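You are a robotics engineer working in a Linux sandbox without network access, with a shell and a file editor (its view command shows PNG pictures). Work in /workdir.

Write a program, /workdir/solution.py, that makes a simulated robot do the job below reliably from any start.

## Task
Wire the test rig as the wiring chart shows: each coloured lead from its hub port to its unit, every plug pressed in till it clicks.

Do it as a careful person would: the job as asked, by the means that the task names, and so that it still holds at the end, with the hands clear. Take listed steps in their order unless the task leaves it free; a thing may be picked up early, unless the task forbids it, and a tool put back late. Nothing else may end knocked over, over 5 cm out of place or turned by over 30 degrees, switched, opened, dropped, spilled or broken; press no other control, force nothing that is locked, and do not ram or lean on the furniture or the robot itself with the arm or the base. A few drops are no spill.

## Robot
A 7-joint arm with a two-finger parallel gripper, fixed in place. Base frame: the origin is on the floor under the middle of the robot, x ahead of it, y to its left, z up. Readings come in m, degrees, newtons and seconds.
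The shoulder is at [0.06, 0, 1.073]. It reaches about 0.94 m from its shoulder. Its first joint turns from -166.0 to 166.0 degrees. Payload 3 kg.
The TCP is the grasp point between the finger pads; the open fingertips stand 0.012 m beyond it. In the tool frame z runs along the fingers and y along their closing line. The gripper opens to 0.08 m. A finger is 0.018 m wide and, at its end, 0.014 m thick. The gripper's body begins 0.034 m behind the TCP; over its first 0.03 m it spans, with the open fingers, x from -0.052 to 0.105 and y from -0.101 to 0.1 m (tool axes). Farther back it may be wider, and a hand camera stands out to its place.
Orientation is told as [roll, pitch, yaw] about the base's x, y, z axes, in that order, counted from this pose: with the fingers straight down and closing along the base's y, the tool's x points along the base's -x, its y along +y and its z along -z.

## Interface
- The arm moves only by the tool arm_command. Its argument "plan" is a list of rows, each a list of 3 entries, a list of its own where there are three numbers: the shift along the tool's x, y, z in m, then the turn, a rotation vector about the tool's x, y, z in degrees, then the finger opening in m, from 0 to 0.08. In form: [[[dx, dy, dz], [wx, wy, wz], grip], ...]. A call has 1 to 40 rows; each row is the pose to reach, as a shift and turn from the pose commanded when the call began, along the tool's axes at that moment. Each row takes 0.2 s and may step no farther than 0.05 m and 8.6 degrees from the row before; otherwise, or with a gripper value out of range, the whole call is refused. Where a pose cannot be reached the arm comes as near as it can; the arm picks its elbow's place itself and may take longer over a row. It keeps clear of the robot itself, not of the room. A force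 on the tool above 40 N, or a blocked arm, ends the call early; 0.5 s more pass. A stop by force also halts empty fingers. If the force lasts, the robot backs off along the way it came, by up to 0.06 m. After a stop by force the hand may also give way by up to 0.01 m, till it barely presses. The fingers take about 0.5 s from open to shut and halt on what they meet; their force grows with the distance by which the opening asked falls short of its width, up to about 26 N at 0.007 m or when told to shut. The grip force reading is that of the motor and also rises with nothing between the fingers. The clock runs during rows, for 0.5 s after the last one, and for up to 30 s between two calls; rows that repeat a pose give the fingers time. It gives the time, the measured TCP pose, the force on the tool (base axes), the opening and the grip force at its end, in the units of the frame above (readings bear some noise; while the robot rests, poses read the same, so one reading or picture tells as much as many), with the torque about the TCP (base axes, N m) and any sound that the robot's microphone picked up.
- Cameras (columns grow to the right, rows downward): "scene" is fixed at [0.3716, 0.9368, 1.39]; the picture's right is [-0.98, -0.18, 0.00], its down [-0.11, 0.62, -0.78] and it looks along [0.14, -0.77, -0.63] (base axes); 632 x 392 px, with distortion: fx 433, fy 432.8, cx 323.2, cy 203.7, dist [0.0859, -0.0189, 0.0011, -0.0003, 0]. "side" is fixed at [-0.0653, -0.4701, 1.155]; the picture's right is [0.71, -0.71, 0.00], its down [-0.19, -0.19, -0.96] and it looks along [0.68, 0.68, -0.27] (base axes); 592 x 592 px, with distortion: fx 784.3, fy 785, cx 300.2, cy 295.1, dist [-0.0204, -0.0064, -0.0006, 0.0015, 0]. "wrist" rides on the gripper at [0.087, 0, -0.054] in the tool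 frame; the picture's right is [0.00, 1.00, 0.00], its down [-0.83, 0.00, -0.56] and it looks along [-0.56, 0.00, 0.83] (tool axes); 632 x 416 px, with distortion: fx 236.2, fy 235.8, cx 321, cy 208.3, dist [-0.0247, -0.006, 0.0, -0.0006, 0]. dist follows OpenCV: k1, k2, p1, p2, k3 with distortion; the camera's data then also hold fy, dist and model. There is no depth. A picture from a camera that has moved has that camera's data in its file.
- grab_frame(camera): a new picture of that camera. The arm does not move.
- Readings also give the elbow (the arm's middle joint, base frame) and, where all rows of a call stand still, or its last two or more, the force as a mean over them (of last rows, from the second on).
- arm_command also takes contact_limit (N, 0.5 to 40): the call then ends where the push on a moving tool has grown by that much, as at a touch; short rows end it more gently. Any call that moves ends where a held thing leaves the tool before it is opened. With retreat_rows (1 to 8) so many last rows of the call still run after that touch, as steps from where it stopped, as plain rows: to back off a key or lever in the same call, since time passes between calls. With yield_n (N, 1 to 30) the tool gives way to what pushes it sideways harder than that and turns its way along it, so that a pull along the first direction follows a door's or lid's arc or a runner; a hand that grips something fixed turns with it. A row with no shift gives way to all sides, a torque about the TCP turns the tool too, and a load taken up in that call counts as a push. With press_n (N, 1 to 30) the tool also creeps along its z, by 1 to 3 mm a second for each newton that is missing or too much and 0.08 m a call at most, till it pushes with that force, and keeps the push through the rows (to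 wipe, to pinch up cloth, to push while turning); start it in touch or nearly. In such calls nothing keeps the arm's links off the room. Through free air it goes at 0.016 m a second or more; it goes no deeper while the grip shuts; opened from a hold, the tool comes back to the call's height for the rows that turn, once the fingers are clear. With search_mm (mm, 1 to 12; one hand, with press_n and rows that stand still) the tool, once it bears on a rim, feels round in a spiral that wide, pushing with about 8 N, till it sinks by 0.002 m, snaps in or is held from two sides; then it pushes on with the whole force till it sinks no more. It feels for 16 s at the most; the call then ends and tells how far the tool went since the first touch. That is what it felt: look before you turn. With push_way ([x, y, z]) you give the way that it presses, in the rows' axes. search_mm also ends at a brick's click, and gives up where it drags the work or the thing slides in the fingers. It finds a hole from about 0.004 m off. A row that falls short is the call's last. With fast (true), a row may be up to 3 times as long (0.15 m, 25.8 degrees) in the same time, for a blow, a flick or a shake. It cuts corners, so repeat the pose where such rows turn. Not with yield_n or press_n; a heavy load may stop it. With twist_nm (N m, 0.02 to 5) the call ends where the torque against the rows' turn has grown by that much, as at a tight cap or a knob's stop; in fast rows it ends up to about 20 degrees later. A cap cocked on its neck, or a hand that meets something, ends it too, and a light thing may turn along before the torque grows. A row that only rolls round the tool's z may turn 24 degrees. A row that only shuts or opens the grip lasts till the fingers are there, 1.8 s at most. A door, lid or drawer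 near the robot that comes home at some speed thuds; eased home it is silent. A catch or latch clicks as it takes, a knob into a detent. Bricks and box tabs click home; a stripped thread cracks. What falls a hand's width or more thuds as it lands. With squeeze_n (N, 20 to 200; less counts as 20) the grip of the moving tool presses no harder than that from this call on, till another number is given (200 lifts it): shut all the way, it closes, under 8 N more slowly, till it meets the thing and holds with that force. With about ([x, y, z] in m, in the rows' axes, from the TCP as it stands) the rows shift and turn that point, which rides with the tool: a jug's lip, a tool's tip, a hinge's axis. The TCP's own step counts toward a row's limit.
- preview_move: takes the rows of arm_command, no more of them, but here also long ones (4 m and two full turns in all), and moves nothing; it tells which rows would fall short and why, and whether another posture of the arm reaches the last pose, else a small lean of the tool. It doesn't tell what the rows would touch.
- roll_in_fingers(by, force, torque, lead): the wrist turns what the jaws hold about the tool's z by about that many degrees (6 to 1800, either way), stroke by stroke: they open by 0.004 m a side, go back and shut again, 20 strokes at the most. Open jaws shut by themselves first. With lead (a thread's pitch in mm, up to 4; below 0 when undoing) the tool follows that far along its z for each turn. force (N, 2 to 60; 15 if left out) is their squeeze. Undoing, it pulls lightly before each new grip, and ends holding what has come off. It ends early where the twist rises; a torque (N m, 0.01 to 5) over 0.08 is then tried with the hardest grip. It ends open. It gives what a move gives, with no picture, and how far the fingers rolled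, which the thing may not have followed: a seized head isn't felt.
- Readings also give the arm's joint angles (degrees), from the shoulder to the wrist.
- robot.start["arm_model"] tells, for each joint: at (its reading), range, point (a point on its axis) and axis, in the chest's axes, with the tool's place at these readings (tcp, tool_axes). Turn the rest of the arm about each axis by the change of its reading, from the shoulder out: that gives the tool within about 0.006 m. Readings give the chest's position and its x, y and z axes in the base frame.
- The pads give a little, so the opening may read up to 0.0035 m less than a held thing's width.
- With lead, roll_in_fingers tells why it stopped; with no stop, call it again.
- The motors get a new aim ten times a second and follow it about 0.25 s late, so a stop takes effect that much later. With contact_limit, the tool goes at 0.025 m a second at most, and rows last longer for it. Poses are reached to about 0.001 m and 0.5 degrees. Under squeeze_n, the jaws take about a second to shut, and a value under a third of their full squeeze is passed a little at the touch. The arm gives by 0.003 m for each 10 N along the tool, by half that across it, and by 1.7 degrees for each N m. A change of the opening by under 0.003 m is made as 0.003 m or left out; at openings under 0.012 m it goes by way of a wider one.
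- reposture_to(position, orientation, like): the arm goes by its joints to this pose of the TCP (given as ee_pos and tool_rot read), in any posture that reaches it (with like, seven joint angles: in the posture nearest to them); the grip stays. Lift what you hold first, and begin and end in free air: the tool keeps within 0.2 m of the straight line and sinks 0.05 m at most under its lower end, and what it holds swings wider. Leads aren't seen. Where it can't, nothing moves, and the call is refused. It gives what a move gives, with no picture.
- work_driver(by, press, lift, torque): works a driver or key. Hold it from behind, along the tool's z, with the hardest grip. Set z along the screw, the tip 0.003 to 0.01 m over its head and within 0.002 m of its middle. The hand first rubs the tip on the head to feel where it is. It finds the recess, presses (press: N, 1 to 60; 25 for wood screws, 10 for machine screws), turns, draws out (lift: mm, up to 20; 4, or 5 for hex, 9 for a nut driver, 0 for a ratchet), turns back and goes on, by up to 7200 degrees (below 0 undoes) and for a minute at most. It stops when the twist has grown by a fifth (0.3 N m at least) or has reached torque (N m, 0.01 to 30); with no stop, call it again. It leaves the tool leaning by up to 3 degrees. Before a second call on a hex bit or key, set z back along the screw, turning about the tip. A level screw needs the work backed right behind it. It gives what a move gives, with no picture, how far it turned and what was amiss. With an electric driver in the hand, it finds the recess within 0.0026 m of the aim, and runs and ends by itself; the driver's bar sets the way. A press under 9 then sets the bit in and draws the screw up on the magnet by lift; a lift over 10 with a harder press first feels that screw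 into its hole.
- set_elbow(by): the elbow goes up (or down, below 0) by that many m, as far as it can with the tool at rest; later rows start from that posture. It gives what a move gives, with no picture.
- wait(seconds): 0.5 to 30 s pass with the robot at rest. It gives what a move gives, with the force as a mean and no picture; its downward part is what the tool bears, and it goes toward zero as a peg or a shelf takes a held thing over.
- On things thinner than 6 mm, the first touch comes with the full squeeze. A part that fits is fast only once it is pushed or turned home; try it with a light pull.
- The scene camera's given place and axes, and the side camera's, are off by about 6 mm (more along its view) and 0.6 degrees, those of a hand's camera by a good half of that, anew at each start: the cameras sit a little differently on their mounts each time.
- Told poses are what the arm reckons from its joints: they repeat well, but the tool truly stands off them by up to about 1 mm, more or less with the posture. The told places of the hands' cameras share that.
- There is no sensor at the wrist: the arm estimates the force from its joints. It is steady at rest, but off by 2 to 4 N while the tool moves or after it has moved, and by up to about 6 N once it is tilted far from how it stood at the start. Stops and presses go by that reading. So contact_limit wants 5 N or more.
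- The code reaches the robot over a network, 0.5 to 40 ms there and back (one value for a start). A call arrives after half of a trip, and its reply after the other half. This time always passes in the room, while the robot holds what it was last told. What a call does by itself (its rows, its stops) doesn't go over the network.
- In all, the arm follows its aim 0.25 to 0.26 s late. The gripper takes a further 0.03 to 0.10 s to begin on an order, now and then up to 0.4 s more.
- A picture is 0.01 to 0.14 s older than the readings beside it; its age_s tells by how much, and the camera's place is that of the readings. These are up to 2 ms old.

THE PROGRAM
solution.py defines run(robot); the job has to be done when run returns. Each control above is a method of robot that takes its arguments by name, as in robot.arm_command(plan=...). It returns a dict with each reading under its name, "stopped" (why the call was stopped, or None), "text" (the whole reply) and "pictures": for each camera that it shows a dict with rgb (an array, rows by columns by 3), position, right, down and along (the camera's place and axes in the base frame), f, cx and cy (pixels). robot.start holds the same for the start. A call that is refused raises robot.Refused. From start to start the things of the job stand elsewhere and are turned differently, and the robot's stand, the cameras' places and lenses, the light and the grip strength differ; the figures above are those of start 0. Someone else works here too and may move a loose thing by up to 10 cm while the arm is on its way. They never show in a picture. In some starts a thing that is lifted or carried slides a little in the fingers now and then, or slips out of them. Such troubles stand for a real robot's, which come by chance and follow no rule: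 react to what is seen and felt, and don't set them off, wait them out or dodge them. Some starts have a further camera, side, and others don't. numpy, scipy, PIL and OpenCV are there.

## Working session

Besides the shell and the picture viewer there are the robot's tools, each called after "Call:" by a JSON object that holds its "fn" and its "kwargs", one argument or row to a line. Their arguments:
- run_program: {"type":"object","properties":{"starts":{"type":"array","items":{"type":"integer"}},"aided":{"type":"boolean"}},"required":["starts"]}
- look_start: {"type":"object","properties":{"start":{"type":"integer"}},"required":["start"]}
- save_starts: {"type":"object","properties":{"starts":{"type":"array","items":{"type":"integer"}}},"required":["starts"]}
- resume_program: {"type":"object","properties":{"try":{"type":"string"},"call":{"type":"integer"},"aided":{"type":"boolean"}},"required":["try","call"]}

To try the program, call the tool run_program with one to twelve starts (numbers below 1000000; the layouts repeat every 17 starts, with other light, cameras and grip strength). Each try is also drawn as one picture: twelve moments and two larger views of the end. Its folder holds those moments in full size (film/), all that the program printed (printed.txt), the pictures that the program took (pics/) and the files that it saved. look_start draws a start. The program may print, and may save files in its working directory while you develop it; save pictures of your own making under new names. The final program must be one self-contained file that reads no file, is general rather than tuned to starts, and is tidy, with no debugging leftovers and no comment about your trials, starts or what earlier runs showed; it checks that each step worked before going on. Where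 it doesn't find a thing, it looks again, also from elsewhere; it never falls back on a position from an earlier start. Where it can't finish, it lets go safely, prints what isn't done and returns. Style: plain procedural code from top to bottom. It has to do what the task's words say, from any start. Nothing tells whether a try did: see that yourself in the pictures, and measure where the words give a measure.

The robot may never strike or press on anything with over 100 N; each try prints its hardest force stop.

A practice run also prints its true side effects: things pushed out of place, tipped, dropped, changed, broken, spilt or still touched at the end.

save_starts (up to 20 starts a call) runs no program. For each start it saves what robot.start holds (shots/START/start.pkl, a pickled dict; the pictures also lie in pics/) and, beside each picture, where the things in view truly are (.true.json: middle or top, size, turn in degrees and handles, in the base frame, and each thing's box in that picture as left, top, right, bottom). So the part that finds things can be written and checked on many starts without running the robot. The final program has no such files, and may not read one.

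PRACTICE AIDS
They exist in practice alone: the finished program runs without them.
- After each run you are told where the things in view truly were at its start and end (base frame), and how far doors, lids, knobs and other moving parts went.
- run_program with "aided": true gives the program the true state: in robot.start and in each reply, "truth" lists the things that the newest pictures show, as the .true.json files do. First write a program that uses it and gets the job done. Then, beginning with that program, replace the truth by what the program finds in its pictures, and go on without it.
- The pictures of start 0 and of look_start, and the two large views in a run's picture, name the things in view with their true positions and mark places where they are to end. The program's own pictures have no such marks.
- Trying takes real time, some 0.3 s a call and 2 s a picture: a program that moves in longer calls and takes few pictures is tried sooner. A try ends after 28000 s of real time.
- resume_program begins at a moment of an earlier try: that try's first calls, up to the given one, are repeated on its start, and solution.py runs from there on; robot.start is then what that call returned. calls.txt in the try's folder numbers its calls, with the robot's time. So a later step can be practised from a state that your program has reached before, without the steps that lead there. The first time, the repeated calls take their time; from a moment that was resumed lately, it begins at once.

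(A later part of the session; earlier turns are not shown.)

View /workdir/v/a.png

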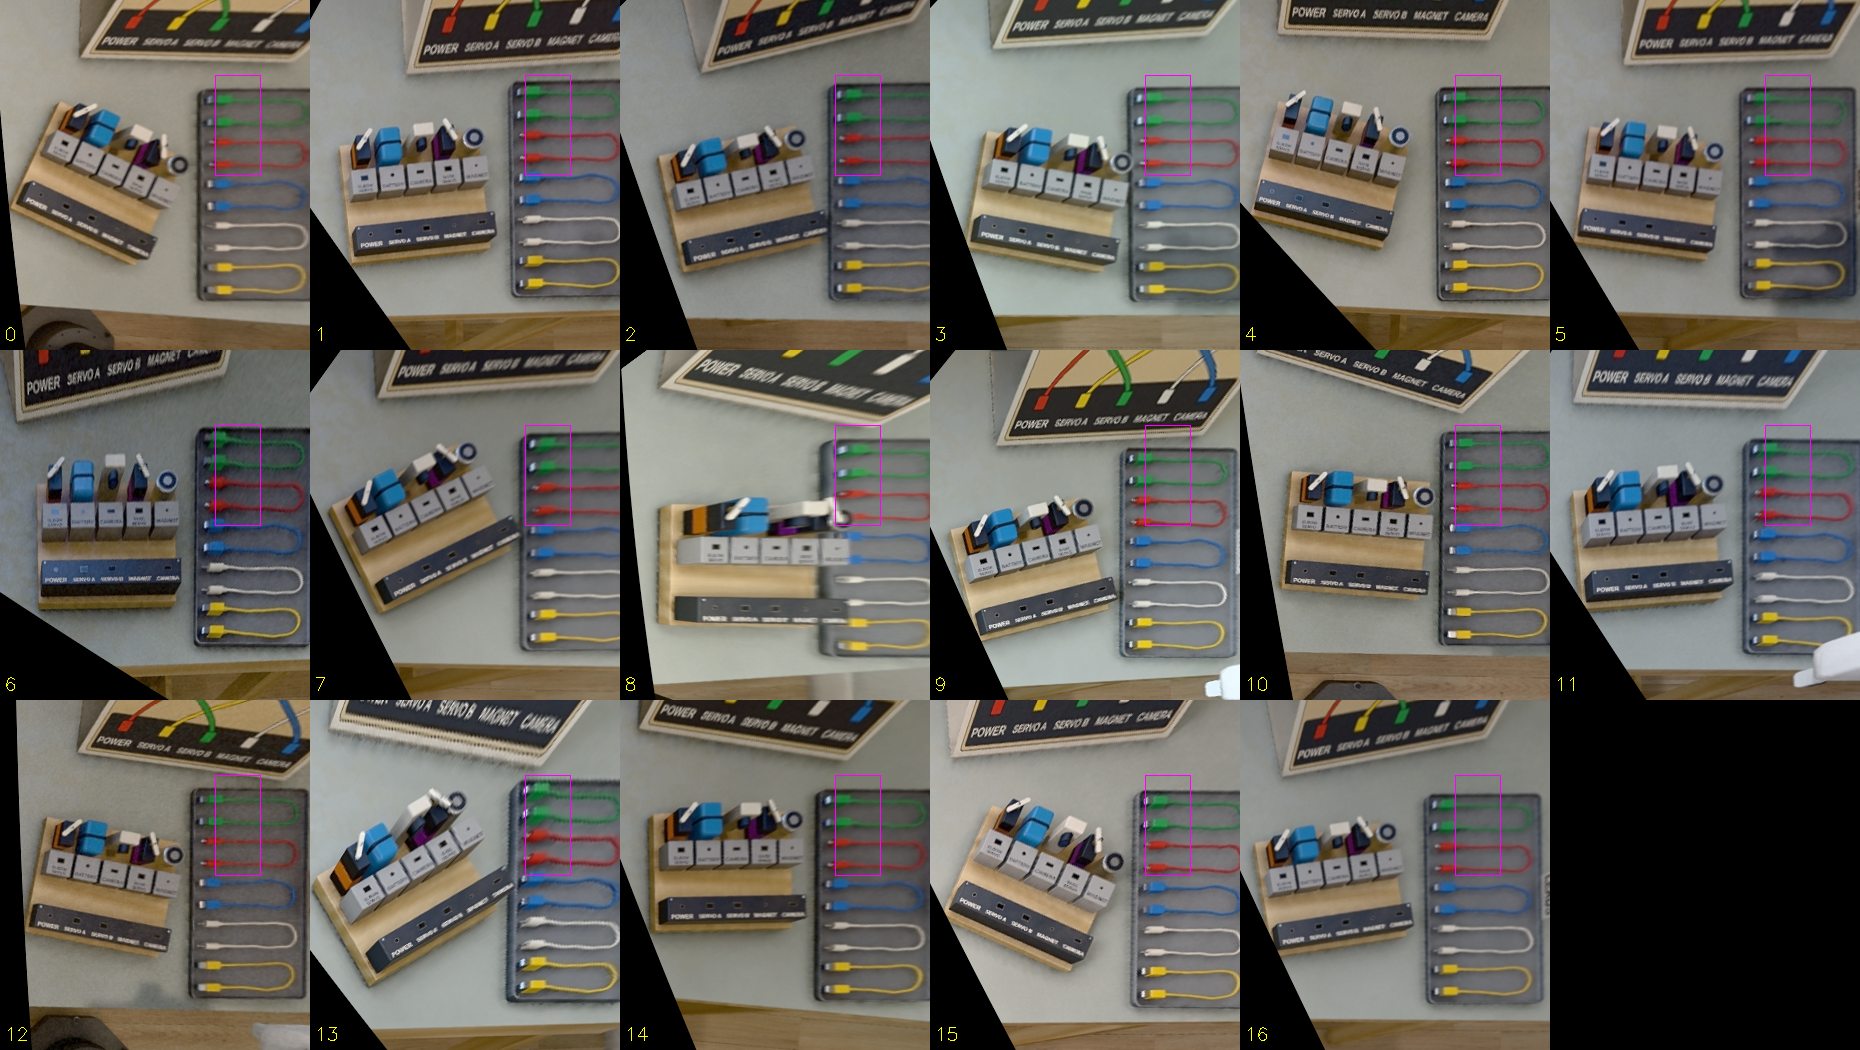

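```bash
cd /workdir && ls && ls src dev runs && wc -l src/*.py dev/*.py && cat src/10_base.py src/20_arm.py
```

```text
dev
pics
runs
shots
solution.py
src
start0
v
dev:
e1.py
e2.py
e3.py
e4.py
e5.py
env.py
geo.py
head.py
lib0.py
mont.py
rigs.pkl

runs:
002_start12
003_start12
004_start12
005_start12
006_start12
007_start0
007_start11
007_start13
007_start3

src:
10_base.py
20_arm.py
30_rig.py
  140 src/10_base.py
   81 src/20_arm.py
  212 src/30_rig.py
   20 dev/e1.py
   21 dev/e2.py
   13 dev/e3.py
   29 dev/e4.py
   20 dev/e5.py
   13 dev/env.py
   18 dev/geo.py
   12 dev/head.py
   79 dev/lib0.py
   17 dev/mont.py
  675 total
"""Wires the test rig as its chart shows."""
import cv2
import numpy as np
from scipy.optimize import least_squares
from scipy.spatial.transform import Rotation

DOWN = np.diag([-1.0, 1.0, -1.0])
UP = np.array([0.0, 0.0, 1.0])
SHOULDER = np.array([0.06, 0.0, 1.073])
EYE = np.array([0.087, 0.0, -0.054])
PAD_FACE, PAD_BACK, PAD_TIP = 0.009, 0.0095, 0.012

# The rig's frame: origin in the middle of the sockets' plane, x from the hub to the units, y to the left.
COLUMNS = 0.052 * np.array([2, 1, 0, -1, -2])
HUB_X, UNIT_X = -0.079, 0.027
HUB_FRONT, HUB_BACK, HUB_END = -0.105, -0.059, 0.130
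UNIT_FRONT, UNIT_BACK, UNIT_HALF = -0.001, 0.044, 0.023
BOARD_X, BOARD_Y, BOARD_Z, BENCH_Z = 0.115, 0.134, -0.028, -0.044
SOCKETS = np.array([[x, y, 0.0] for x in (HUB_X, UNIT_X) for y in COLUMNS])
USUAL_BENCH = 0.75


# ---------------------------------------------------------------- geometry

def about_z(degrees):
    c, s = np.cos(np.radians(degrees)), np.sin(np.radians(degrees))
    return np.array([[c, -s, 0], [s, c, 0], [0, 0, 1]])


def about_y(degrees):
    c, s = np.cos(np.radians(degrees)), np.sin(np.radians(degrees))
    return np.array([[c, 0, s], [0, 1, 0], [-s, 0, c]])


def turn(vector):
    return cv2.Rodrigues(np.asarray(vector, float))[0]


def unit(vector):
    return vector / (np.linalg.norm(vector, axis=-1, keepdims=True) + 1e-12)


def tool_axes(heading, lean=0.0):
    """Fingers down and tipped towards the heading by lean; the hand camera trails behind."""
    return about_z(heading) @ about_y(-lean) @ DOWN


def from_rig(rig, points):
    return np.asarray(points, float) @ about_z(rig[3]).T + rig[:3]


def to_rig(rig, points):
    return (np.asarray(points, float) - rig[:3]) @ about_z(rig[3])


def camera_pose(picture, mount=None):
    """Place and axes of a camera, with the correction for how it sits on its mount."""
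    mount = picture.get("mount", np.zeros(6)) if mount is None else mount
    axes = np.array([picture["right"], picture["down"], picture["along"]]).T
    return picture["position"] + axes @ mount[:3], axes @ turn(mount[3:])


def to_pixels(picture, seen):
    depth = np.maximum(seen[..., 2], 1e-3)
    x, y = np.clip(seen[..., 0] / depth, -1.7, 1.7), np.clip(seen[..., 1] / depth, -1.2, 1.2)
    k1, k2, p1, p2, k3 = picture.get("dist", np.zeros(5))
    r = x * x + y * y
    scale = 1 + r * (k1 + r * (k2 + r * k3))
    u = x * scale + 2 * p1 * x * y + p2 * (r + 2 * x * x)
    v = y * scale + p1 * (r + 2 * y * y) + 2 * p2 * x * y
    return np.stack([picture["cx"] + picture["f"] * u, picture["cy"] + picture.get("fy", picture["f"]) * v], -1)


def project(picture, points, mount=None):
    place, axes = camera_pose(picture, mount)
    return to_pixels(picture, (np.asarray(points) - place) @ axes)


def rays(picture, pixels):
    matrix = np.array([[picture["f"], 0, picture["cx"]], [0, picture.get("fy", picture["f"]), picture["cy"]], [0, 0, 1]])
    flat = cv2.undistortPoints(np.asarray(pixels, float).reshape(-1, 1, 2), matrix,
                               np.asarray(picture.get("dist", np.zeros(5)), float)).reshape(-1, 2)
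    place, axes = camera_pose(picture)
    return place, unit(np.c_[flat, np.ones(len(flat))] @ axes.T)


def on_level(picture, pixels, height):
    place, ways = rays(picture, pixels)
    return place + ways * ((height - place[2]) / np.minimum(ways[:, 2:], -1e-3))


def sample(image, pixels, how=cv2.INTER_LINEAR):
    return cv2.remap(image, np.asarray(pixels, np.float32), None, how)


def level_grid(frame, xs, ys, z=0.0):
    """Points of a level grid in a rig-like frame; rows run along its x and columns along its y."""
    x, y = np.meshgrid(xs, ys, indexing="ij")
    return from_rig(frame, np.stack([x, y, np.full_like(x, z)], -1))


def log_colours(picture, blur=0.7):
    return np.log(cv2.GaussianBlur(picture["rgb"].astype(np.float32), (0, 0), blur) + 8)


def box_corners(low, high):
    return np.array([[x, y, z] for x in (low[0], high[0]) for y in (low[1], high[1]) for z in (low[2], high[2])])


def finger_parts(opening):
    """Corners of the convex pieces of both fingers, in the tool frame."""
    inner = opening / 2
    tip = box_corners((-0.009, inner, -0.0065), (0.009, inner + 0.0145, 0.012))
    shank = np.r_[box_corners((-0.009, inner + 0.008, -0.006), (0.009, inner + 0.016, -0.006)),
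                  box_corners((-0.0105, inner + 0.014, -0.045), (0.0105, inner + 0.028, -0.026))]
    return [part * [1, side, 1] for side in (1, -1) for part in (tip, shank)]


def clear_of_hand(picture, margin=1):
    """1 where the picture shows the room and 0 where it shows the gripper."""
    mask = np.ones(picture["rgb"].shape[:2], np.uint8)
    if "tool" in picture:
        place, axes = picture["tool"]
        for part in finger_parts(picture["opening"]):
            outline = cv2.convexHull(np.round(project(picture, part @ axes.T + place) * 16).astype(np.int32))
            cv2.fillConvexPoly(mask, outline, 0, shift=4)
        mask[int(0.91 * len(mask)):] = 0
        mask = cv2.erode(mask, np.ones((2 * margin + 1,) * 2, np.uint8))
    return mask.astype(np.float32)


def fine_peak(scores):
    """Index of the greatest score, to a fraction of a step, and that score."""
    top = np.unravel_index(scores.argmax(), scores.shape)
    fine = np.array(top, float)
    for axis, index in enumerate(top):
        if 0 < index < scores.shape[axis] - 1:
            low, mid, high = (scores[top[:axis] + (index + k,) + top[axis + 1:]] for k in (-1, 0, 1))
            fine[axis] += 0.5 * (low - high) / min(low - 2 * mid + high, -1e-9)
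    return fine, scores[top]


# ---------------------------------------------------------------- moving the arm

def measured_pose(reading):
    return np.array(reading["ee_pos"]), Rotation.from_euler("xyz", reading["tool_rot"], degrees=True).as_matrix() @ DOWN


def stretch(place, axes):
    """Distance from the shoulder to the wrist that a tool pose needs; the straight arm makes 0.719 m."""
    offset = SHOULDER - (place - 0.207 * axes[:, 2])
    along = offset @ axes[:, 2]
    return np.hypot(along, np.linalg.norm(offset - along * axes[:, 2]) - 0.088)


def note_reading(job, reading, aim=None):
    """Keeps the newest reading, its sounds, and the pose from which the next rows count."""
    job["reading"] = reading
    job["pose"] = measured_pose(reading)
    followed = aim is not None and not reading["stopped"] and np.linalg.norm(aim[0] - job["pose"][0]) < 0.02
    job["aim"] = aim if followed else job["pose"]
    job["sounds"] += " " + str(reading.get("heard", ""))
    DBG('   .', reading['time_s'], reading['ee_pos'], reading['tool_rot'], 'F', reading.get('mean force', reading['contact_force']), 'w', reading['gripper_width'], reading['grasp_force'], 'q', [int(a) for a in reading['joint angles']], (reading['stopped'] or '')[:150], reading.get('heard', ''))
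    return reading


def send(job, poses, grip=None, **options):
    """Runs poses of the base frame as the rows of one call."""
    job["grip"] = job["grip"] if grip is None else float(np.clip(grip, 0, 0.08))
    place, axes = job["aim"]
    plan = [[((p - place) @ axes).tolist(), Rotation.from_matrix(axes.T @ a).as_rotvec(degrees=True).tolist(), job["grip"]]
            for p, a in poses]
    return note_reading(job, job["robot"].arm_command(plan=plan, **options), poses[-1])


def move_through(job, waypoints, grip=None, speed=0.15, spin=40.0, **options):
    """Goes through (place, axes) waypoints with a soft start and end. Tells whether it got there unstopped."""
    poses = [job["aim"]]
    for place, axes in waypoints:
        poses.append((np.array(place, float), poses[-1][1] if axes is None else axes))
    turns = [Rotation.from_matrix(a[1].T @ b[1]).as_rotvec() for a, b in zip(poses, poses[1:])]
    spans = [max(np.linalg.norm(b[0] - a[0]) / speed, np.degrees(np.linalg.norm(w)) / spin, 1e-4)
             for a, b, w in zip(poses, poses[1:], turns)]
    ends = np.cumsum(spans)
    count = int(np.ceil(ends[-1] / 0.2))
    rows = []
    for moment in ends[-1] * (1 - np.cos(np.pi * np.arange(1, count + 1) / count)) / 2:
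        k = min(int(np.searchsorted(ends, moment)), len(spans) - 1)
        share = 1 - (ends[k] - moment) / spans[k]
        rows.append((poses[k][0] + share * (poses[k + 1][0] - poses[k][0]), poses[k][1] @ turn(share * turns[k])))
    while rows:
        start = job["aim"]
        batch = rows[:40]
        far = [k for k, row in enumerate(batch) if angle_between(start[1], row[1]) > 160]
        batch = batch[:far[0]] if far else batch
        rows = rows[len(batch):]
        long_rows = any(np.linalg.norm(a[0] - b[0]) > 0.048 or angle_between(a[1], b[1]) > 8.0
                        for a, b in zip([start] + batch, batch))
        if send(job, batch, grip, **(dict(options, fast=True) if long_rows else options))["stopped"]:
            return False
    return True


def move(job, place, axes=None, **options):
    return move_through(job, [(place, axes)], **options)


def angle_between(axes, other):
    return np.degrees(np.arccos(np.clip((np.trace(axes.T @ other) - 1) / 2, -1, 1)))


def set_grip(job, opening):
    return send(job, [job["aim"]], opening)["gripper_width"]


def look(job, camera="wrist"):
    picture = dict(job["robot"].grab_frame(camera=camera)["pictures"][camera])
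    if camera == "wrist":
        picture.update(mount=job["mount"], tool=job["pose"], opening=job["reading"]["gripper_width"])
    KEEP(job, picture)
    return picture
```

```bash
cd /workdir && cat src/30_rig.py dev/head.py dev/env.py dev/e5.py
```

```text
# ---------------------------------------------------------------- finding the rig

def rig_guesses(picture, top, middle=(0.5, 0.0), span=0.9, step=0.005):
    """Likely rig poses, best first: a dark bar and a row of grey blocks with a strip of wood between."""
    ticks = np.arange(-span, span, step)
    frame = np.array([middle[0], middle[1], top, 0.0])
    colours = log_colours(picture)
    warm = colours[..., 0] - colours[..., 2]
    warm = np.minimum(warm, 3 * (colours[..., 0] - colours[..., 1]))
    warm = np.clip(warm - np.percentile(warm, 20), 0.0, 0.6)
    on_top = project(picture, level_grid(frame, ticks, ticks))
    seen = sample(np.ones_like(warm), on_top) > 0.99
    in_reach = np.linalg.norm((level_grid(frame, ticks, ticks) - SHOULDER)[..., :2], axis=-1) < 0.95
    layers = [sample(warm, project(picture, level_grid(frame, ticks, ticks, BOARD_Z))), sample(warm, on_top),
              sample(colours.mean(2), on_top)]
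    layers = [np.where(seen, layer, np.median(layer[seen]) if seen.any() else 0).astype(np.float32) for layer in layers]
    half = int(0.2 / step)
    around = level_grid(np.zeros(4), *[np.arange(-half, half + 1) * step] * 2)

    def mean_over(layer, region):
        return cv2.filter2D(layer, -1, (region / region.sum()).astype(np.float32), borderType=cv2.BORDER_REPLICATE)

    found = []
    for heading in range(-96, 97, 6):
        x, y, _ = np.moveaxis(around @ about_z(heading), -1, 0)
        wide = np.abs(y) < HUB_END
        hub = wide & (x > HUB_FRONT + 0.014) & (x < HUB_BACK)
        strip = wide & (x > HUB_BACK + 0.005) & (x < UNIT_FRONT - 0.005)
        blocks = wide & (x > UNIT_FRONT) & (x < UNIT_BACK)
        beside = (np.abs(np.abs(y) - 0.155) < 0.015) & (x > HUB_FRONT) & (x < UNIT_FRONT)
        before = wide & (np.abs(x + 0.15) < 0.015)
        wood = mean_over(layers[0], strip)
        cues = [wood - mean_over(layers[0], beside), wood - mean_over(layers[1], hub),
                wood - mean_over(layers[1], blocks),
                mean_over(layers[2], beside | before | blocks | strip) - mean_over(layers[2], hub)]
        score = np.prod(np.maximum(cues, 0), 0) * seen * in_reach
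        i, j = np.unravel_index(score.argmax(), score.shape)
        found.append((score[i, j] ** 0.25, np.array([middle[0] + ticks[i], middle[1] + ticks[j], top, heading])))
    guesses = []
    for score, rig in sorted(found, key=lambda item: -item[0]):
        if score > 0.1 and all(np.linalg.norm(rig[:2] - other[:2]) > 0.04 or abs(rig[3] - other[3]) > 20 for other in guesses):
            guesses.append(rig)
            DBG('guess', round(float(score), 3), rig)
    return guesses[:3]


PLAN_STEP = 0.0005
PLAN_XS, PLAN_YS = np.arange(-0.135, 0.0751, PLAN_STEP), np.arange(-0.16, 0.1601, PLAN_STEP)


def plan_view(picture, rig):
    """The sockets' plane as seen from straight above: its fine detail, and where it is in view."""
    pixels = project(picture, level_grid(rig, PLAN_XS, PLAN_YS))
    grey = np.sqrt(picture["rgb"].astype(np.float32).mean(2) + 4)
    seen = sample(clear_of_hand(picture, 3), pixels) > 0.99
    flat = sample(grey, pixels, cv2.INTER_CUBIC) * seen
    smooth = cv2.GaussianBlur(flat, (0, 0), 6) / (cv2.GaussianBlur(seen.astype(np.float32), (0, 0), 6) + 1e-6)
    return cv2.GaussianBlur((flat - smooth) * seen, (0, 0), 1.0), seen


def plan_window(centre, half):
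    i, j = int(round((centre[0] - PLAN_XS[0]) / PLAN_STEP)), int(round((centre[1] - PLAN_YS[0]) / PLAN_STEP))
    a, b = (int(round(size / PLAN_STEP)) for size in half)
    return slice(i - a, i + a + 1), slice(j - b, j + b + 1)


def roundness(detail):
    """How much each place is the middle of a small outline that looks the same when turned half round."""
    gx, gy = cv2.Sobel(detail, -1, 0, 1)[::2, ::2], cv2.Sobel(detail, -1, 1, 0)[::2, ::2]
    size = np.hypot(gx, gy)
    gx, gy = (g / (size + 2 * np.median(size) + 1e-6) for g in (gx, gy))
    votes = np.zeros((2,) + gx.shape, np.float32)
    for a in range(0, 8):
        for b in range(-9, 10):
            if a > 0 or b > 0:
                for k, g in enumerate((gx, gy)):
                    votes[k] -= np.roll(g, (a, b), (0, 1)) * np.roll(g, (-a, -b), (0, 1))
    energy = [cv2.boxFilter(g * g, -1, (19, 15), normalize=False) / 2 + 1.5 for g in (gx, gy)]
    return np.minimum(votes[0] / energy[0], votes[1] / energy[1])


def socket_middles(picture, rig):
    """Rig-frame points where the sockets' middles appear, near where they are expected, and which were seen."""
    detail, seen = plan_view(picture, rig)
    points, good = SOCKETS.copy(), np.zeros(len(SOCKETS), bool)
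    for k, socket in enumerate(SOCKETS):
        inner, outer = plan_window(socket, (0.009, 0.011)), plan_window(socket, (0.013, 0.015))
        peak, score = fine_peak(cv2.matchTemplate(detail[outer], detail[inner][::-1, ::-1].copy(), cv2.TM_CCOEFF_NORMED))
        points[k, :2] += (peak - 8) * PLAN_STEP / 2
        good[k] = score > 0.55 and seen[inner].all() and np.abs(peak - 8).max() < 7.5
    return points, good


def fit_sockets(picture, rig):
    """Lays the pattern of ten sockets on a close picture. Gives the rig pose and the picture fitted to it, or None."""
    votes = cv2.GaussianBlur(cv2.dilate(roundness(plan_view(picture, rig)[0]), np.ones((3, 3))), (0, 0), 1)
    votes = np.pad(votes, 30)
    best = (-1.0, None)
    for scale in np.arange(0.92, 1.081, 0.01):
        for angle in np.arange(-8, 8.1, 0.5):
            spots = scale * SOCKETS @ about_z(angle).T
            index = np.round((spots[:, :2] - [PLAN_XS[0], PLAN_YS[0]]) / 0.001).astype(int) + 30
            total = sum(votes[i - 20:i + 21, j - 20:j + 21] for i, j in index)
            peak, score = fine_peak(total)
            if score > best[0]:
                best = (score, spots + np.r_[(peak - 20) * 0.001, 0])
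    points, good = best[1], np.ones(len(SOCKETS), bool)
    fitted = dict(picture)
    for _ in range(3):
        pixels = project(fitted, from_rig(rig, points[good]))
        rig = least_squares(lambda r: (project(picture, from_rig(r, SOCKETS[good])) - pixels).ravel(), rig,
                            loss="soft_l1", x_scale=[1, 1, 1, 500]).x
        fit = least_squares(lambda m: np.r_[(project(picture, from_rig(rig, SOCKETS[good]), picture["mount"] + m) - pixels).ravel(),
                                            10 * m], np.zeros(6), loss="soft_l1", f_scale=0.3)
        fitted["mount"] = picture["mount"] + fit.x
        points, good = socket_middles(fitted, rig)
        if good.sum() < 7:
            return None
    errors = np.linalg.norm(points - SOCKETS, axis=1)
    DBG('sockets', best[0], good.sum(), errors * 1000, rig)
    return (rig, fitted) if (good & (errors < 0.0006)).sum() >= 7 else None


def learn_marks(picture, rig):
    """Remembers how each socket and each half of its label look, to find the rig again by them."""
    detail, seen = plan_view(picture, rig)
    marks = []
    for socket in SOCKETS:
        for shift, half in (((0, 0), (0.009, 0.011)), ((-0.018, 0.01), (0.007, 0.011)), ((-0.018, -0.01), (0.007, 0.011))):
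            centre = socket + np.r_[shift, 0]
            if seen[plan_window(centre, half)].all():
                marks.append((centre, np.array(half), detail[plan_window(centre, half)].copy()))
    return marks


def match_marks(picture, rig, marks, reach):
    """Rig-frame places of the marks that show near their expected places, and the pixels where they do."""
    detail, seen = plan_view(picture, rig)
    centres, spots = [], []
    for centre, half, patch in marks:
        if seen[plan_window(centre, half)].mean() > 0.9:
            scores = cv2.matchTemplate(detail[plan_window(centre, half + reach)], patch, cv2.TM_CCOEFF_NORMED)
            peak, score = fine_peak(scores)
            if score > 0.62:
                centres.append(centre)
                spots.append(centre + np.r_[(peak - (len(scores) - 1) / 2) * PLAN_STEP, 0])
    if len(centres) < 4:
        return np.zeros((0, 3)), np.zeros((0, 2))
    centres, spots = np.array(centres), np.array(spots)
    agree = cv2.estimateAffinePartial2D(centres[:, :2] * 1000, spots[:, :2] * 1000, ransacReprojThreshold=1.5)[1].ravel() > 0
    return centres[agree], project(picture, from_rig(rig, spots[agree]))


def pad_edges(picture):
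    """Pixels on the tips and on the backs of the two black finger pads, with the tool axis and the value that each marks."""
    place, axes = picture["tool"]
    grey = cv2.GaussianBlur(picture["rgb"].astype(np.float32).mean(2), (0, 0), 0.5)
    step = 0.0001
    ys, zs = np.arange(-0.01, 0.02, step), np.arange(-0.02, 0.028, step)
    y, z = np.meshgrid(ys, zs, indexing="ij")
    edges = []
    for side in (1, -1):
        grid = np.stack([np.full_like(y, PAD_FACE), side * (picture["opening"] / 2 + y), z], -1)
        pixels = project(picture, grid @ axes.T + place)
        face = sample(grey, pixels, cv2.INTER_CUBIC)
        level = np.log(np.maximum(face, 0) + 10)
        tip_inside, back_inside = cv2.blur(level, (20, 60)), cv2.blur(level, (130, 20))
        rise_tip = np.roll(tip_inside, (45, -14), (0, 1)) - np.roll(tip_inside, (45, 14), (0, 1))
        rise_back = np.roll(back_inside, (-14, 85), (0, 1)) - np.roll(back_inside, (14, 85), (0, 1))
        corner = (np.minimum(rise_tip, rise_back) + 0.3 * (rise_tip + rise_back))[100:-25, 180:-25]
        i, j = np.array(np.unravel_index(corner.argmax(), corner.shape)) + [100, 180]
        if min(rise_tip[i, j], rise_back[i, j]) < 0.5:
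            continue
        for axis, profile, line, value in (
                (2, face[i - 70:i - 20, j - 22:j + 23].mean(0), pixels[i - 45, j - 22:j + 23], PAD_TIP),
                (1, face[i - 18:i + 19, j - 140:j - 30].mean(1), pixels[i - 18:i + 19, j - 85],
                 side * (picture["opening"] / 2 + PAD_BACK))):
            dark = (profile[-5:].mean() - profile) / (profile[-5:].mean() - profile[:5].mean())
            at = np.clip((dark - 0.25) * 2, 0, 1).sum() - 0.5
            edges.append(([np.interp(at, np.arange(len(line)), line[:, k]) for k in (0, 1)], axis, value))
    return edges


def pad_errors(picture, edges, mount):
    """How far, in the tool frame, the seen pad edges lie from where they are."""
    place, axes = picture["tool"]
    eye, ways = rays(dict(picture, mount=mount), [edge[0] for edge in edges])
    eye, ways = (eye - place) @ axes, ways @ axes
    points = eye + ways * ((PAD_FACE - eye[0]) / ways[:, :1])
    return np.array([point[axis] - value for point, (_, axis, value) in zip(points, edges)])


def calibrate(pictures, rig, marks, pad_weight=5000):
    """Solves for how the hand camera sits and where the rig is, from the rig's marks and the finger pads."""
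    matches = [match_marks(picture, rig, marks, 0.014) for picture in pictures]
    pads = [pad_edges(picture) for picture in pictures]

    def errors(x):
        parts = [x[:3] / 0.003, x[3:6] / 0.007]
        for k, (picture, (centres, pixels), edges) in enumerate(zip(pictures, matches, pads)):
            play = x[10 + 6 * k:16 + 6 * k]
            parts += [(project(picture, from_rig(x[6:10], centres), x[:6] + play) - pixels).ravel() / 0.2,
                      play[:3] / 0.0004, play[3:] / 0.001]
            if edges:
                parts.append(pad_errors(picture, edges, x[:6]) * pad_weight)
        return np.concatenate(parts)

    fit = least_squares(errors, np.r_[np.zeros(6), rig, np.zeros(6 * len(pictures))], loss="soft_l1", f_scale=2, x_scale="jac")
    DBG('calibrate', [len(m[0]) for m in matches], [len(p) for p in pads], fit.x[:10], 'rms', np.sqrt(np.mean(fit.fun ** 2)))
    return fit.x[:6], fit.x[6:10], [len(centres) for centres, _ in matches]
import pickle as _pk, time as _time, sys as _sys
import numpy as _np
_np.set_printoptions(precision=4, suppress=True, linewidth=200)
_log=open('log.txt','w'); _N=[0]; _T0=_time.time()
def DBG(*a):
    print(*[round(float(x),4) if isinstance(x,(float,_np.floating)) else x for x in a],file=_log,flush=True)
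def KEEP(job,picture):
    _N[0]+=1
    who=_sys._getframe(2).f_code.co_name
    name=f'k{_N[0]:03d}_{who}'
    DBG('   pic',name,'real',int(_time.time()-_T0))
    _pk.dump(dict(pic=picture,truth=job['reading'].get('truth'),job={k:v for k,v in job.items() if k not in ('robot','reading')}),open(name+'.pkl','wb'))
import glob,pickle,time,json,sys,os
import numpy as np
np.set_printoptions(precision=4, suppress=True, linewidth=160)
def DBG(*a): print(*a)
def KEEP(*a): pass
for _f in sorted(glob.glob('/workdir/src/*.py')): exec(compile(open(_f).read(),_f,'exec'))
def load(f): return pickle.load(open(f,'rb'))
def tile(ims,cols):
    H=max(i.shape[0] for i in ims);W=max(i.shape[1] for i in ims);rows=(len(ims)+cols-1)//cols
    M=np.zeros((rows*H,cols*W,3),np.uint8)
    for k,i in enumerate(ims): M[k//cols*H:k//cols*H+i.shape[0],k%cols*W:k%cols*W+i.shape[1]]=i if i.ndim==3 else i[...,None]
    return M
def show(ims,cols,name='a'): cv2.imwrite(f'/workdir/v/{name}.png',tile(ims,cols)[:,:,::-1])
def run(robot):
    job=dict(robot=robot,grip=0.08,sounds='',mount=np.zeros(6)); note_reading(job,robot.start)
    rig=rig_guesses(robot.start['pictures']['scene'],.794)[0]
    az=np.degrees(np.arctan2(rig[1],rig[0]-.06))
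    def view(target,heading,lean,height,back,**k):
        A=tool_axes(heading,lean); eye=target+UP*height-about_z(heading)[:,0]*back
        p=eye-A@EYE; DBG('stretch',stretch(p,A)); move(job,p,A,speed=.25,spin=50,**k); return look(job)
    view(rig[:3],az-20,-10,.38,.15)
    c=from_rig(rig,[-.03,0,0])
    view(c,rig[3],-12,.17,.065)
    view(c,rig[3]+65,-5,.2,.13)
    view(c,rig[3]-50,-5,.2,.13)
    view(c,rig[3],25,.12,.18)
    view(from_rig(rig,[-.1,.25,0]),90,0,.1,.1)
    set_grip(job,.05); look(job)
    set_grip(job,.02); look(job)
    T=[t for t in robot.start['truth'] if t['name']=='blue plug'][0]
    view(np.array(T['centre']),T['yaw']+90,-25,.28,-.02,grip=.08)
    view(np.array(T['centre']),T['yaw']+90,-35,.15,.0)
    print('real',_time.time()-_T0)
```

```bash
cd /workdir && cat dev/lib0.py dev/e4.py dev/mont.py; cat shots/12/pics/*scene*.true.json | head -c 5000; ls shots/12 shots/12/pics runs/006_start12 runs/006_start12/pics
```

```text
import time, pickle, os
import numpy as np, cv2
from scipy.spatial.transform import Rotation as Rot
np.set_printoptions(precision=4, suppress=True, linewidth=160)
DOWN = np.diag([-1.0, 1.0, -1.0])
S = {}
def rz(a): return Rot.from_euler('z', a, degrees=True).as_matrix()
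def ry(a): return Rot.from_euler('y', a, degrees=True).as_matrix()
def rx(a): return Rot.from_euler('x', a, degrees=True).as_matrix()
def tool(yaw, lean=0):
    # lean>0: fingers point along heading yaw (camera side goes down)
    return rz(yaw) @ ry(-lean) @ DOWN
def pose(r=None):
    r = r or S['r']
    return np.array(r['ee_pos']), Rot.from_euler('xyz', r['tool_rot'], degrees=True).as_matrix() @ DOWN
def init(robot):
    S['robot'] = robot; S['r'] = robot.start; S['p'], S['R'] = pose(); S['g'] = 0.0 if robot.start['grasp_force']>8 else min(0.08, robot.start['gripper_width']); S['n'] = 0
def brief(tag=''):
    r = S['r']
    print(tag, 't', r['time_s'], r['ee_pos'], r['tool_rot'], 'F', r['contact_force'], 'T', r['wrist_torque'], 'w', r['gripper_width'], r['grasp_force'], 'q', r['joint angles'], 'STOP' if r['stopped'] else '', (r['stopped'] or '')[:70],
      {k: v for k, v in r.items() if not k.startswith('stopped') and k not in ('time_s','ee_pos','tool_rot','contact_force','wrist_torque','gripper_width','grasp_force','joint angles','stopped','text','pictures','truth','elbow','chest position','chest axes','arm_model',"joints allow a turn about the tool's z of")})
def move(p=None, R=None, g=None, step=0.03, ang=7, hold=0, **kw):
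    p0, R0 = S['p'], S['R']
    p = p0 if p is None else np.array(p, float); R = R0 if R is None else R
    g = S['g'] if g is None else g
    d = R0.T @ (p - p0); w = Rot.from_matrix(R0.T @ R).as_rotvec(degrees=True)
    n = int(max(1, np.ceil(np.linalg.norm(d) / step), np.ceil(np.linalg.norm(w) / ang)))
    n = min(n, 40 - hold)
    plan = [[list(map(float, d * k / n)), list(map(float, w * k / n)), float(g)] for k in range(1, n + 1)]
    plan += [plan[-1]] * hold
    r = S['robot'].arm_command(plan=plan, **kw)
    S['r'] = r; S['g'] = g
    if r['stopped'] or 'press_n' in kw or 'yield_n' in kw: S['p'], S['R'] = pose()
    else: S['p'], S['R'] = p, R
    return r
def snap(tag, cams=('wrist',)):
    out = {}
    for c in cams:
        r = S['robot'].grab_frame(camera=c)
        out[c] = dict(r['pictures'][c])
        d = {k: v for k, v in S['r'].items() if k != 'pictures'}; d['pic'] = out[c]
        pickle.dump(d, open(f'k_{tag}_{c}.pkl', 'wb'))
        S['truth'] = r.get('truth')
    return out

NOSE = dict(yellow=.013, green=.013, white=.014, blue=.009, red=.010)
def plugs(c): return [t for t in S['r'].get('truth') or [] if t['name'] == c + ' plug']
def tp(c): print('   ', [(t['centre'], t['yaw'], t['tilt']) for t in plugs(c)])
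def head(a): return rz(a)[:, 0]
Z = np.array([0, 0, 1.])
def brief(tag=''):
    r = S['r']
    print(tag, 't', r['time_s'], r['ee_pos'], 'F', r.get('mean force', r['contact_force']), 'w', r['gripper_width'], r['grasp_force'], (r['stopped'] or '')[:70], r.get('heard', ''))
def glide(p, R=None, g=None, v=0.15, w=35, **kw):
    p0, R0 = S['p'], S['R']; p = np.array(p, float); R = R0 if R is None else R; g = S['g'] if g is None else g
    d = R0.T @ (p - p0); a = Rot.from_matrix(R0.T @ R).as_rotvec(degrees=True)
    n = int(min(40, max(1, np.ceil(np.linalg.norm(d) / v / .2), np.ceil(np.linalg.norm(a) / w / .2))))
    ks = (1 - np.cos(np.pi * np.arange(1, n + 1) / n)) / 2
    r = S['robot'].arm_command(plan=[[list(map(float, d * k)), list(map(float, a * k)), float(g)] for k in ks], fast=True, **kw)
    S['r'] = r; S['g'] = g
    if r['stopped']: S['p'], S['R'] = pose(); brief('!!')
    else: S['p'], S['R'] = p, R
def true_plugs(c):
    T = S['r']['truth']; L = [t for t in T if t['name'] == c + ' lead']
    out = []
    for t in plugs(c):
        ce = np.array(t['centre']); e = min([np.array(L[0]['corners'][i]) for i in (0, -1)], key=lambda e: np.linalg.norm(e - ce))
        a = ce - e; a /= np.linalg.norm(a); out.append((ce, a, t))
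    return out
def inhand(c):
    p, R = pose()
    ce, a, t = min(true_plugs(c), key=lambda x: np.linalg.norm(x[0] - p))
    at = R.T @ a; ang = np.degrees(np.arctan2(at[0], at[2]))
    cand = np.arange(ang - 8, ang + 8, .25)
    tl = np.degrees(np.arccos(np.abs((R @ np.array([np.sin(np.radians(cand)), 0 * cand, np.cos(np.radians(cand))]))[2])))
    ang = cand[np.argmin(np.abs(tl - t['tilt']) + .05 * np.abs(cand - ang))]
    at = np.array([np.sin(np.radians(ang)), 0, np.cos(np.radians(ang))])
    ct = R.T @ (ce - p)
    return ct, at, ang
YAW=-9.6
def rig(x,y,z): return np.array([.6318,.3605,.794])+rz(YAW)@[x,y,z]
def run(robot):
    init(robot)
    col='yellow'
    c=np.array([.483,.139,.7605]); a=head(91)
    R=tool(-89,-10)
    g=c-a*.0055; g[2]=0.754+0.014
    glide(g+[0,0,.06],R,0.035); brief()
    glide(g); brief()
    move(g=0); brief(); print(inhand(col))
    glide(g+[0,-.03,.34]); brief(); tp(col)
    glide(rig(-.2,.08,.31),tool(YAW,0)); brief(); tp(col); snap('a',('side','scene'))
    glide(rig(-.2,.08,.22)); brief(); tp(col)
    glide(rig(-.105-.0125,-.052,.02)); brief(); tp(col); snap('b',('side','scene','wrist')); print(inhand(col))
    w=S['r']['gripper_width']
    move(g=w-.001,hold=1); brief(); print(inhand(col))
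    for z in (.012,.008,.004,0,-.004,-.008,-.011):
        move(rig(-.105-.0125,-.052,z),step=.002); brief(); print(inhand(col))
    move(g=0); brief(); print(inhand(col)); snap('c',('wrist',))
    glide(rig(-.12,-.052,.05))
    ct,at,ang=inhand(col); print(ct,at,ang); tip=ct+at*.0245; tip[1]=0
    R=tool(YAW,ang)
    glide(rig(.027,-.052,.02)-R@tip,R); brief(); tp(col); snap('d',('side','scene','wrist'))
    move(rig(.027,-.052,-.006)-R@tip,contact_limit=8); brief(); tp(col); snap('e',('wrist',))
    r=move(press_n=24,push_way=list(map(float,at)),hold=10); brief(); tp(col); print(r['text'])
    move(g=.026); brief()
    glide(S['p']+[0,0,.02]-S['R'][:,2]*.1); brief(); tp(col)
    glide(rig(-.15,-.052,.2),tool(YAW,-20)); tp(col); snap('f',('side','scene','wrist'))
import sys,cv2,numpy as np,pickle
# usage: mont.py out cols scale files... (file[:x0,y0,x1,y1])
out,cols,sc=sys.argv[1],int(sys.argv[2]),float(sys.argv[3])
ims=[]
for f in sys.argv[4:]:
    crop=None
    if ':' in f: f,c=f.split(':'); crop=list(map(int,c.split(',')))
    im=pickle.load(open(f,'rb'))['pic']['rgb'][:,:,::-1].copy() if f.endswith('pkl') else cv2.imread(f)
    if crop: im=im[crop[1]:crop[3],crop[0]:crop[2]]
    im=cv2.resize(im,None,fx=sc,fy=sc,interpolation=cv2.INTER_CUBIC if sc>=1 else cv2.INTER_AREA)
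    cv2.putText(im,f.split('/')[-1][:-4],(4,14),0,0.5,(0,255,255),1)
    ims.append(im)
H=max(i.shape[0] for i in ims);W=max(i.shape[1] for i in ims)
rows=(len(ims)+cols-1)//cols
M=np.zeros((rows*H,cols*W,3),np.uint8)
for k,i in enumerate(ims): M[k//cols*H:k//cols*H+i.shape[0],k%cols*W:k%cols*W+i.shape[1]]=i
cv2.imwrite(out,M)
{"time_s": 0.0, "things": [{"name": "red lead", "centre": [0.709, 0.041, 0.757], "corners": [[0.685, 0.12, 0.76], [0.691, -0.024, 0.756], [0.728, -0.023, 0.756], [0.729, 0.121, 0.76]], "top_z": 0.76, "box": [256, 162, 286, 207]}, {"name": "red plug", "centre": [0.729, 0.142, 0.76], "size": [0.012, 0.012, 0.046], "yaw": -179.0, "tilt": 90, "foot_top_z": [0.754, 0.766], "box": [251, 205, 259, 223]}, {"name": "red plug", "centre": [0.685, 0.141, 0.76], "size": [0.012, 0.012, 0.046], "yaw": -179.0, "tilt": 90, "foot_top_z": [0.754, 0.766], "box": [271, 206, 279, 223]}, {"name": "yellow lead", "centre": [0.463, 0.037, 0.757], "corners": [[0.439, 0.115, 0.76], [0.449, -0.024, 0.756], [0.485, -0.022, 0.756], [0.483, 0.116, 0.76]], "top_z": 0.761, "box": [367, 167, 392, 212]}, {"name": "yellow plug", "centre": [0.483, 0.139, 0.76], "size": [0.015, 0.013, 0.049], "yaw": -179.0, "tilt": 90, "foot_top_z": [0.754, 0.767], "box": [367, 211, 374, 229]}, {"name": "yellow plug", "centre": [0.439, 0.138, 0.76], "size": [0.015, 0.013, 0.049], "yaw": -179.0, "tilt": 90, "foot_top_z": [0.754, 0.767], "box": [388, 212, 395, 231]}, {"name": "green lead", "centre": [0.791, 0.042, 0.757], "corners": [[0.767, 0.122, 0.76], [0.777, -0.026, 0.756], [0.81, -0.02, 0.756], [0.811, 0.122, 0.76]], "top_z": 0.761, "box": [218, 160, 250, 205]}, {"name": "green plug", "centre": [0.811, 0.145, 0.76], "size": [0.015, 0.013, 0.049], "yaw": -179.0, "tilt": 90, "foot_top_z": [0.754, 0.767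], "box": [211, 204, 222, 222]}, {"name": "green plug", "centre": [0.767, 0.144, 0.76], "size": [0.015, 0.013, 0.049], "yaw": -179.0, "tilt": 90, "foot_top_z": [0.754, 0.767], "box": [231, 205, 241, 224]}, {"name": "white lead", "centre": [0.545, 0.038, 0.757], "corners": [[0.521, 0.117, 0.76], [0.531, -0.031, 0.756], [0.564, -0.025, 0.756], [0.565, 0.118, 0.76]], "top_z": 0.76, "box": [331, 165, 355, 210]}, {"name": "white plug", "centre": [0.565, 0.141, 0.76], "size": [0.011, 0.011, 0.05], "yaw": -179.0, "tilt": 90, "foot_top_z": [0.754, 0.765], "box": [328, 209, 335, 228]}, {"name": "white plug", "centre": [0.521, 0.14, 0.76], "size": [0.011, 0.011, 0.05], "yaw": -179.0, "tilt": 90, "foot_top_z": [0.754, 0.765], "box": [350, 210, 355, 228]}, {"name": "blue lead", "centre": [0.626, 0.04, 0.757], "corners": [[0.603, 0.118, 0.759], [0.606, -0.021, 0.756], [0.64, -0.024, 0.756], [0.647, 0.119, 0.759]], "top_z": 0.759, "box": [294, 164, 321, 209]}, {"name": "blue plug", "centre": [0.647, 0.14, 0.759], "size": [0.017, 0.01, 0.045], "yaw": -179.0, "tilt": 90, "foot_top_z": [0.754, 0.764], "box": [289, 208, 298, 224]}, {"name": "blue plug", "centre": [0.603, 0.139, 0.759], "size": [0.017, 0.01, 0.045], "yaw": -179.0, "tilt": 90, "foot_top_z": [0.754, 0.764], "box": [309, 209, 318, 226]}, {"name": "test rig", "centre": [0.631, 0.361, 0.785], "size": [0.268, 0.23, 0.071], "yaw": -100.0, "tilt": 0, "foot_top_z": [0.75, 0.821], "box": [196, 234, 363, 396]}]}runs/006_start12:
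calls.txt
film
film.png
k_a_scene.pkl
k_a_side.pkl
k_b_scene.pkl
k_b_side.pkl
k_b_wrist.pkl
k_c_wrist.pkl
k_d_scene.pkl
k_d_side.pkl
k_d_wrist.pkl
k_e_wrist.pkl
k_f_scene.pkl
k_f_side.pkl
k_f_wrist.pkl
pics
printed.txt
solution.py

runs/006_start12/pics:
000_scene.json
000_scene.png
000_side.json
000_side.png
000_wrist.json
000_wrist.png
008_side.json
008_side.png
009_scene.json
009_scene.png
012_side.json
012_side.png
013_scene.json
013_scene.png
014_wrist.json
014_wrist.png
025_wrist.json
025_wrist.png
029_side.json
029_side.png
030_scene.json
030_scene.png
031_wrist.json
031_wrist.png
033_wrist.json
033_wrist.png
039_side.json
039_side.png
040_scene.json
040_scene.png
041_wrist.json
041_wrist.png

shots/12:
pics
start.pkl

shots/12/pics:
000_scene.json
000_scene.png
000_scene.true.json
000_side.json
000_side.png
000_side.true.json
000_wrist.json
000_wrist.png
000_wrist.true.json
```

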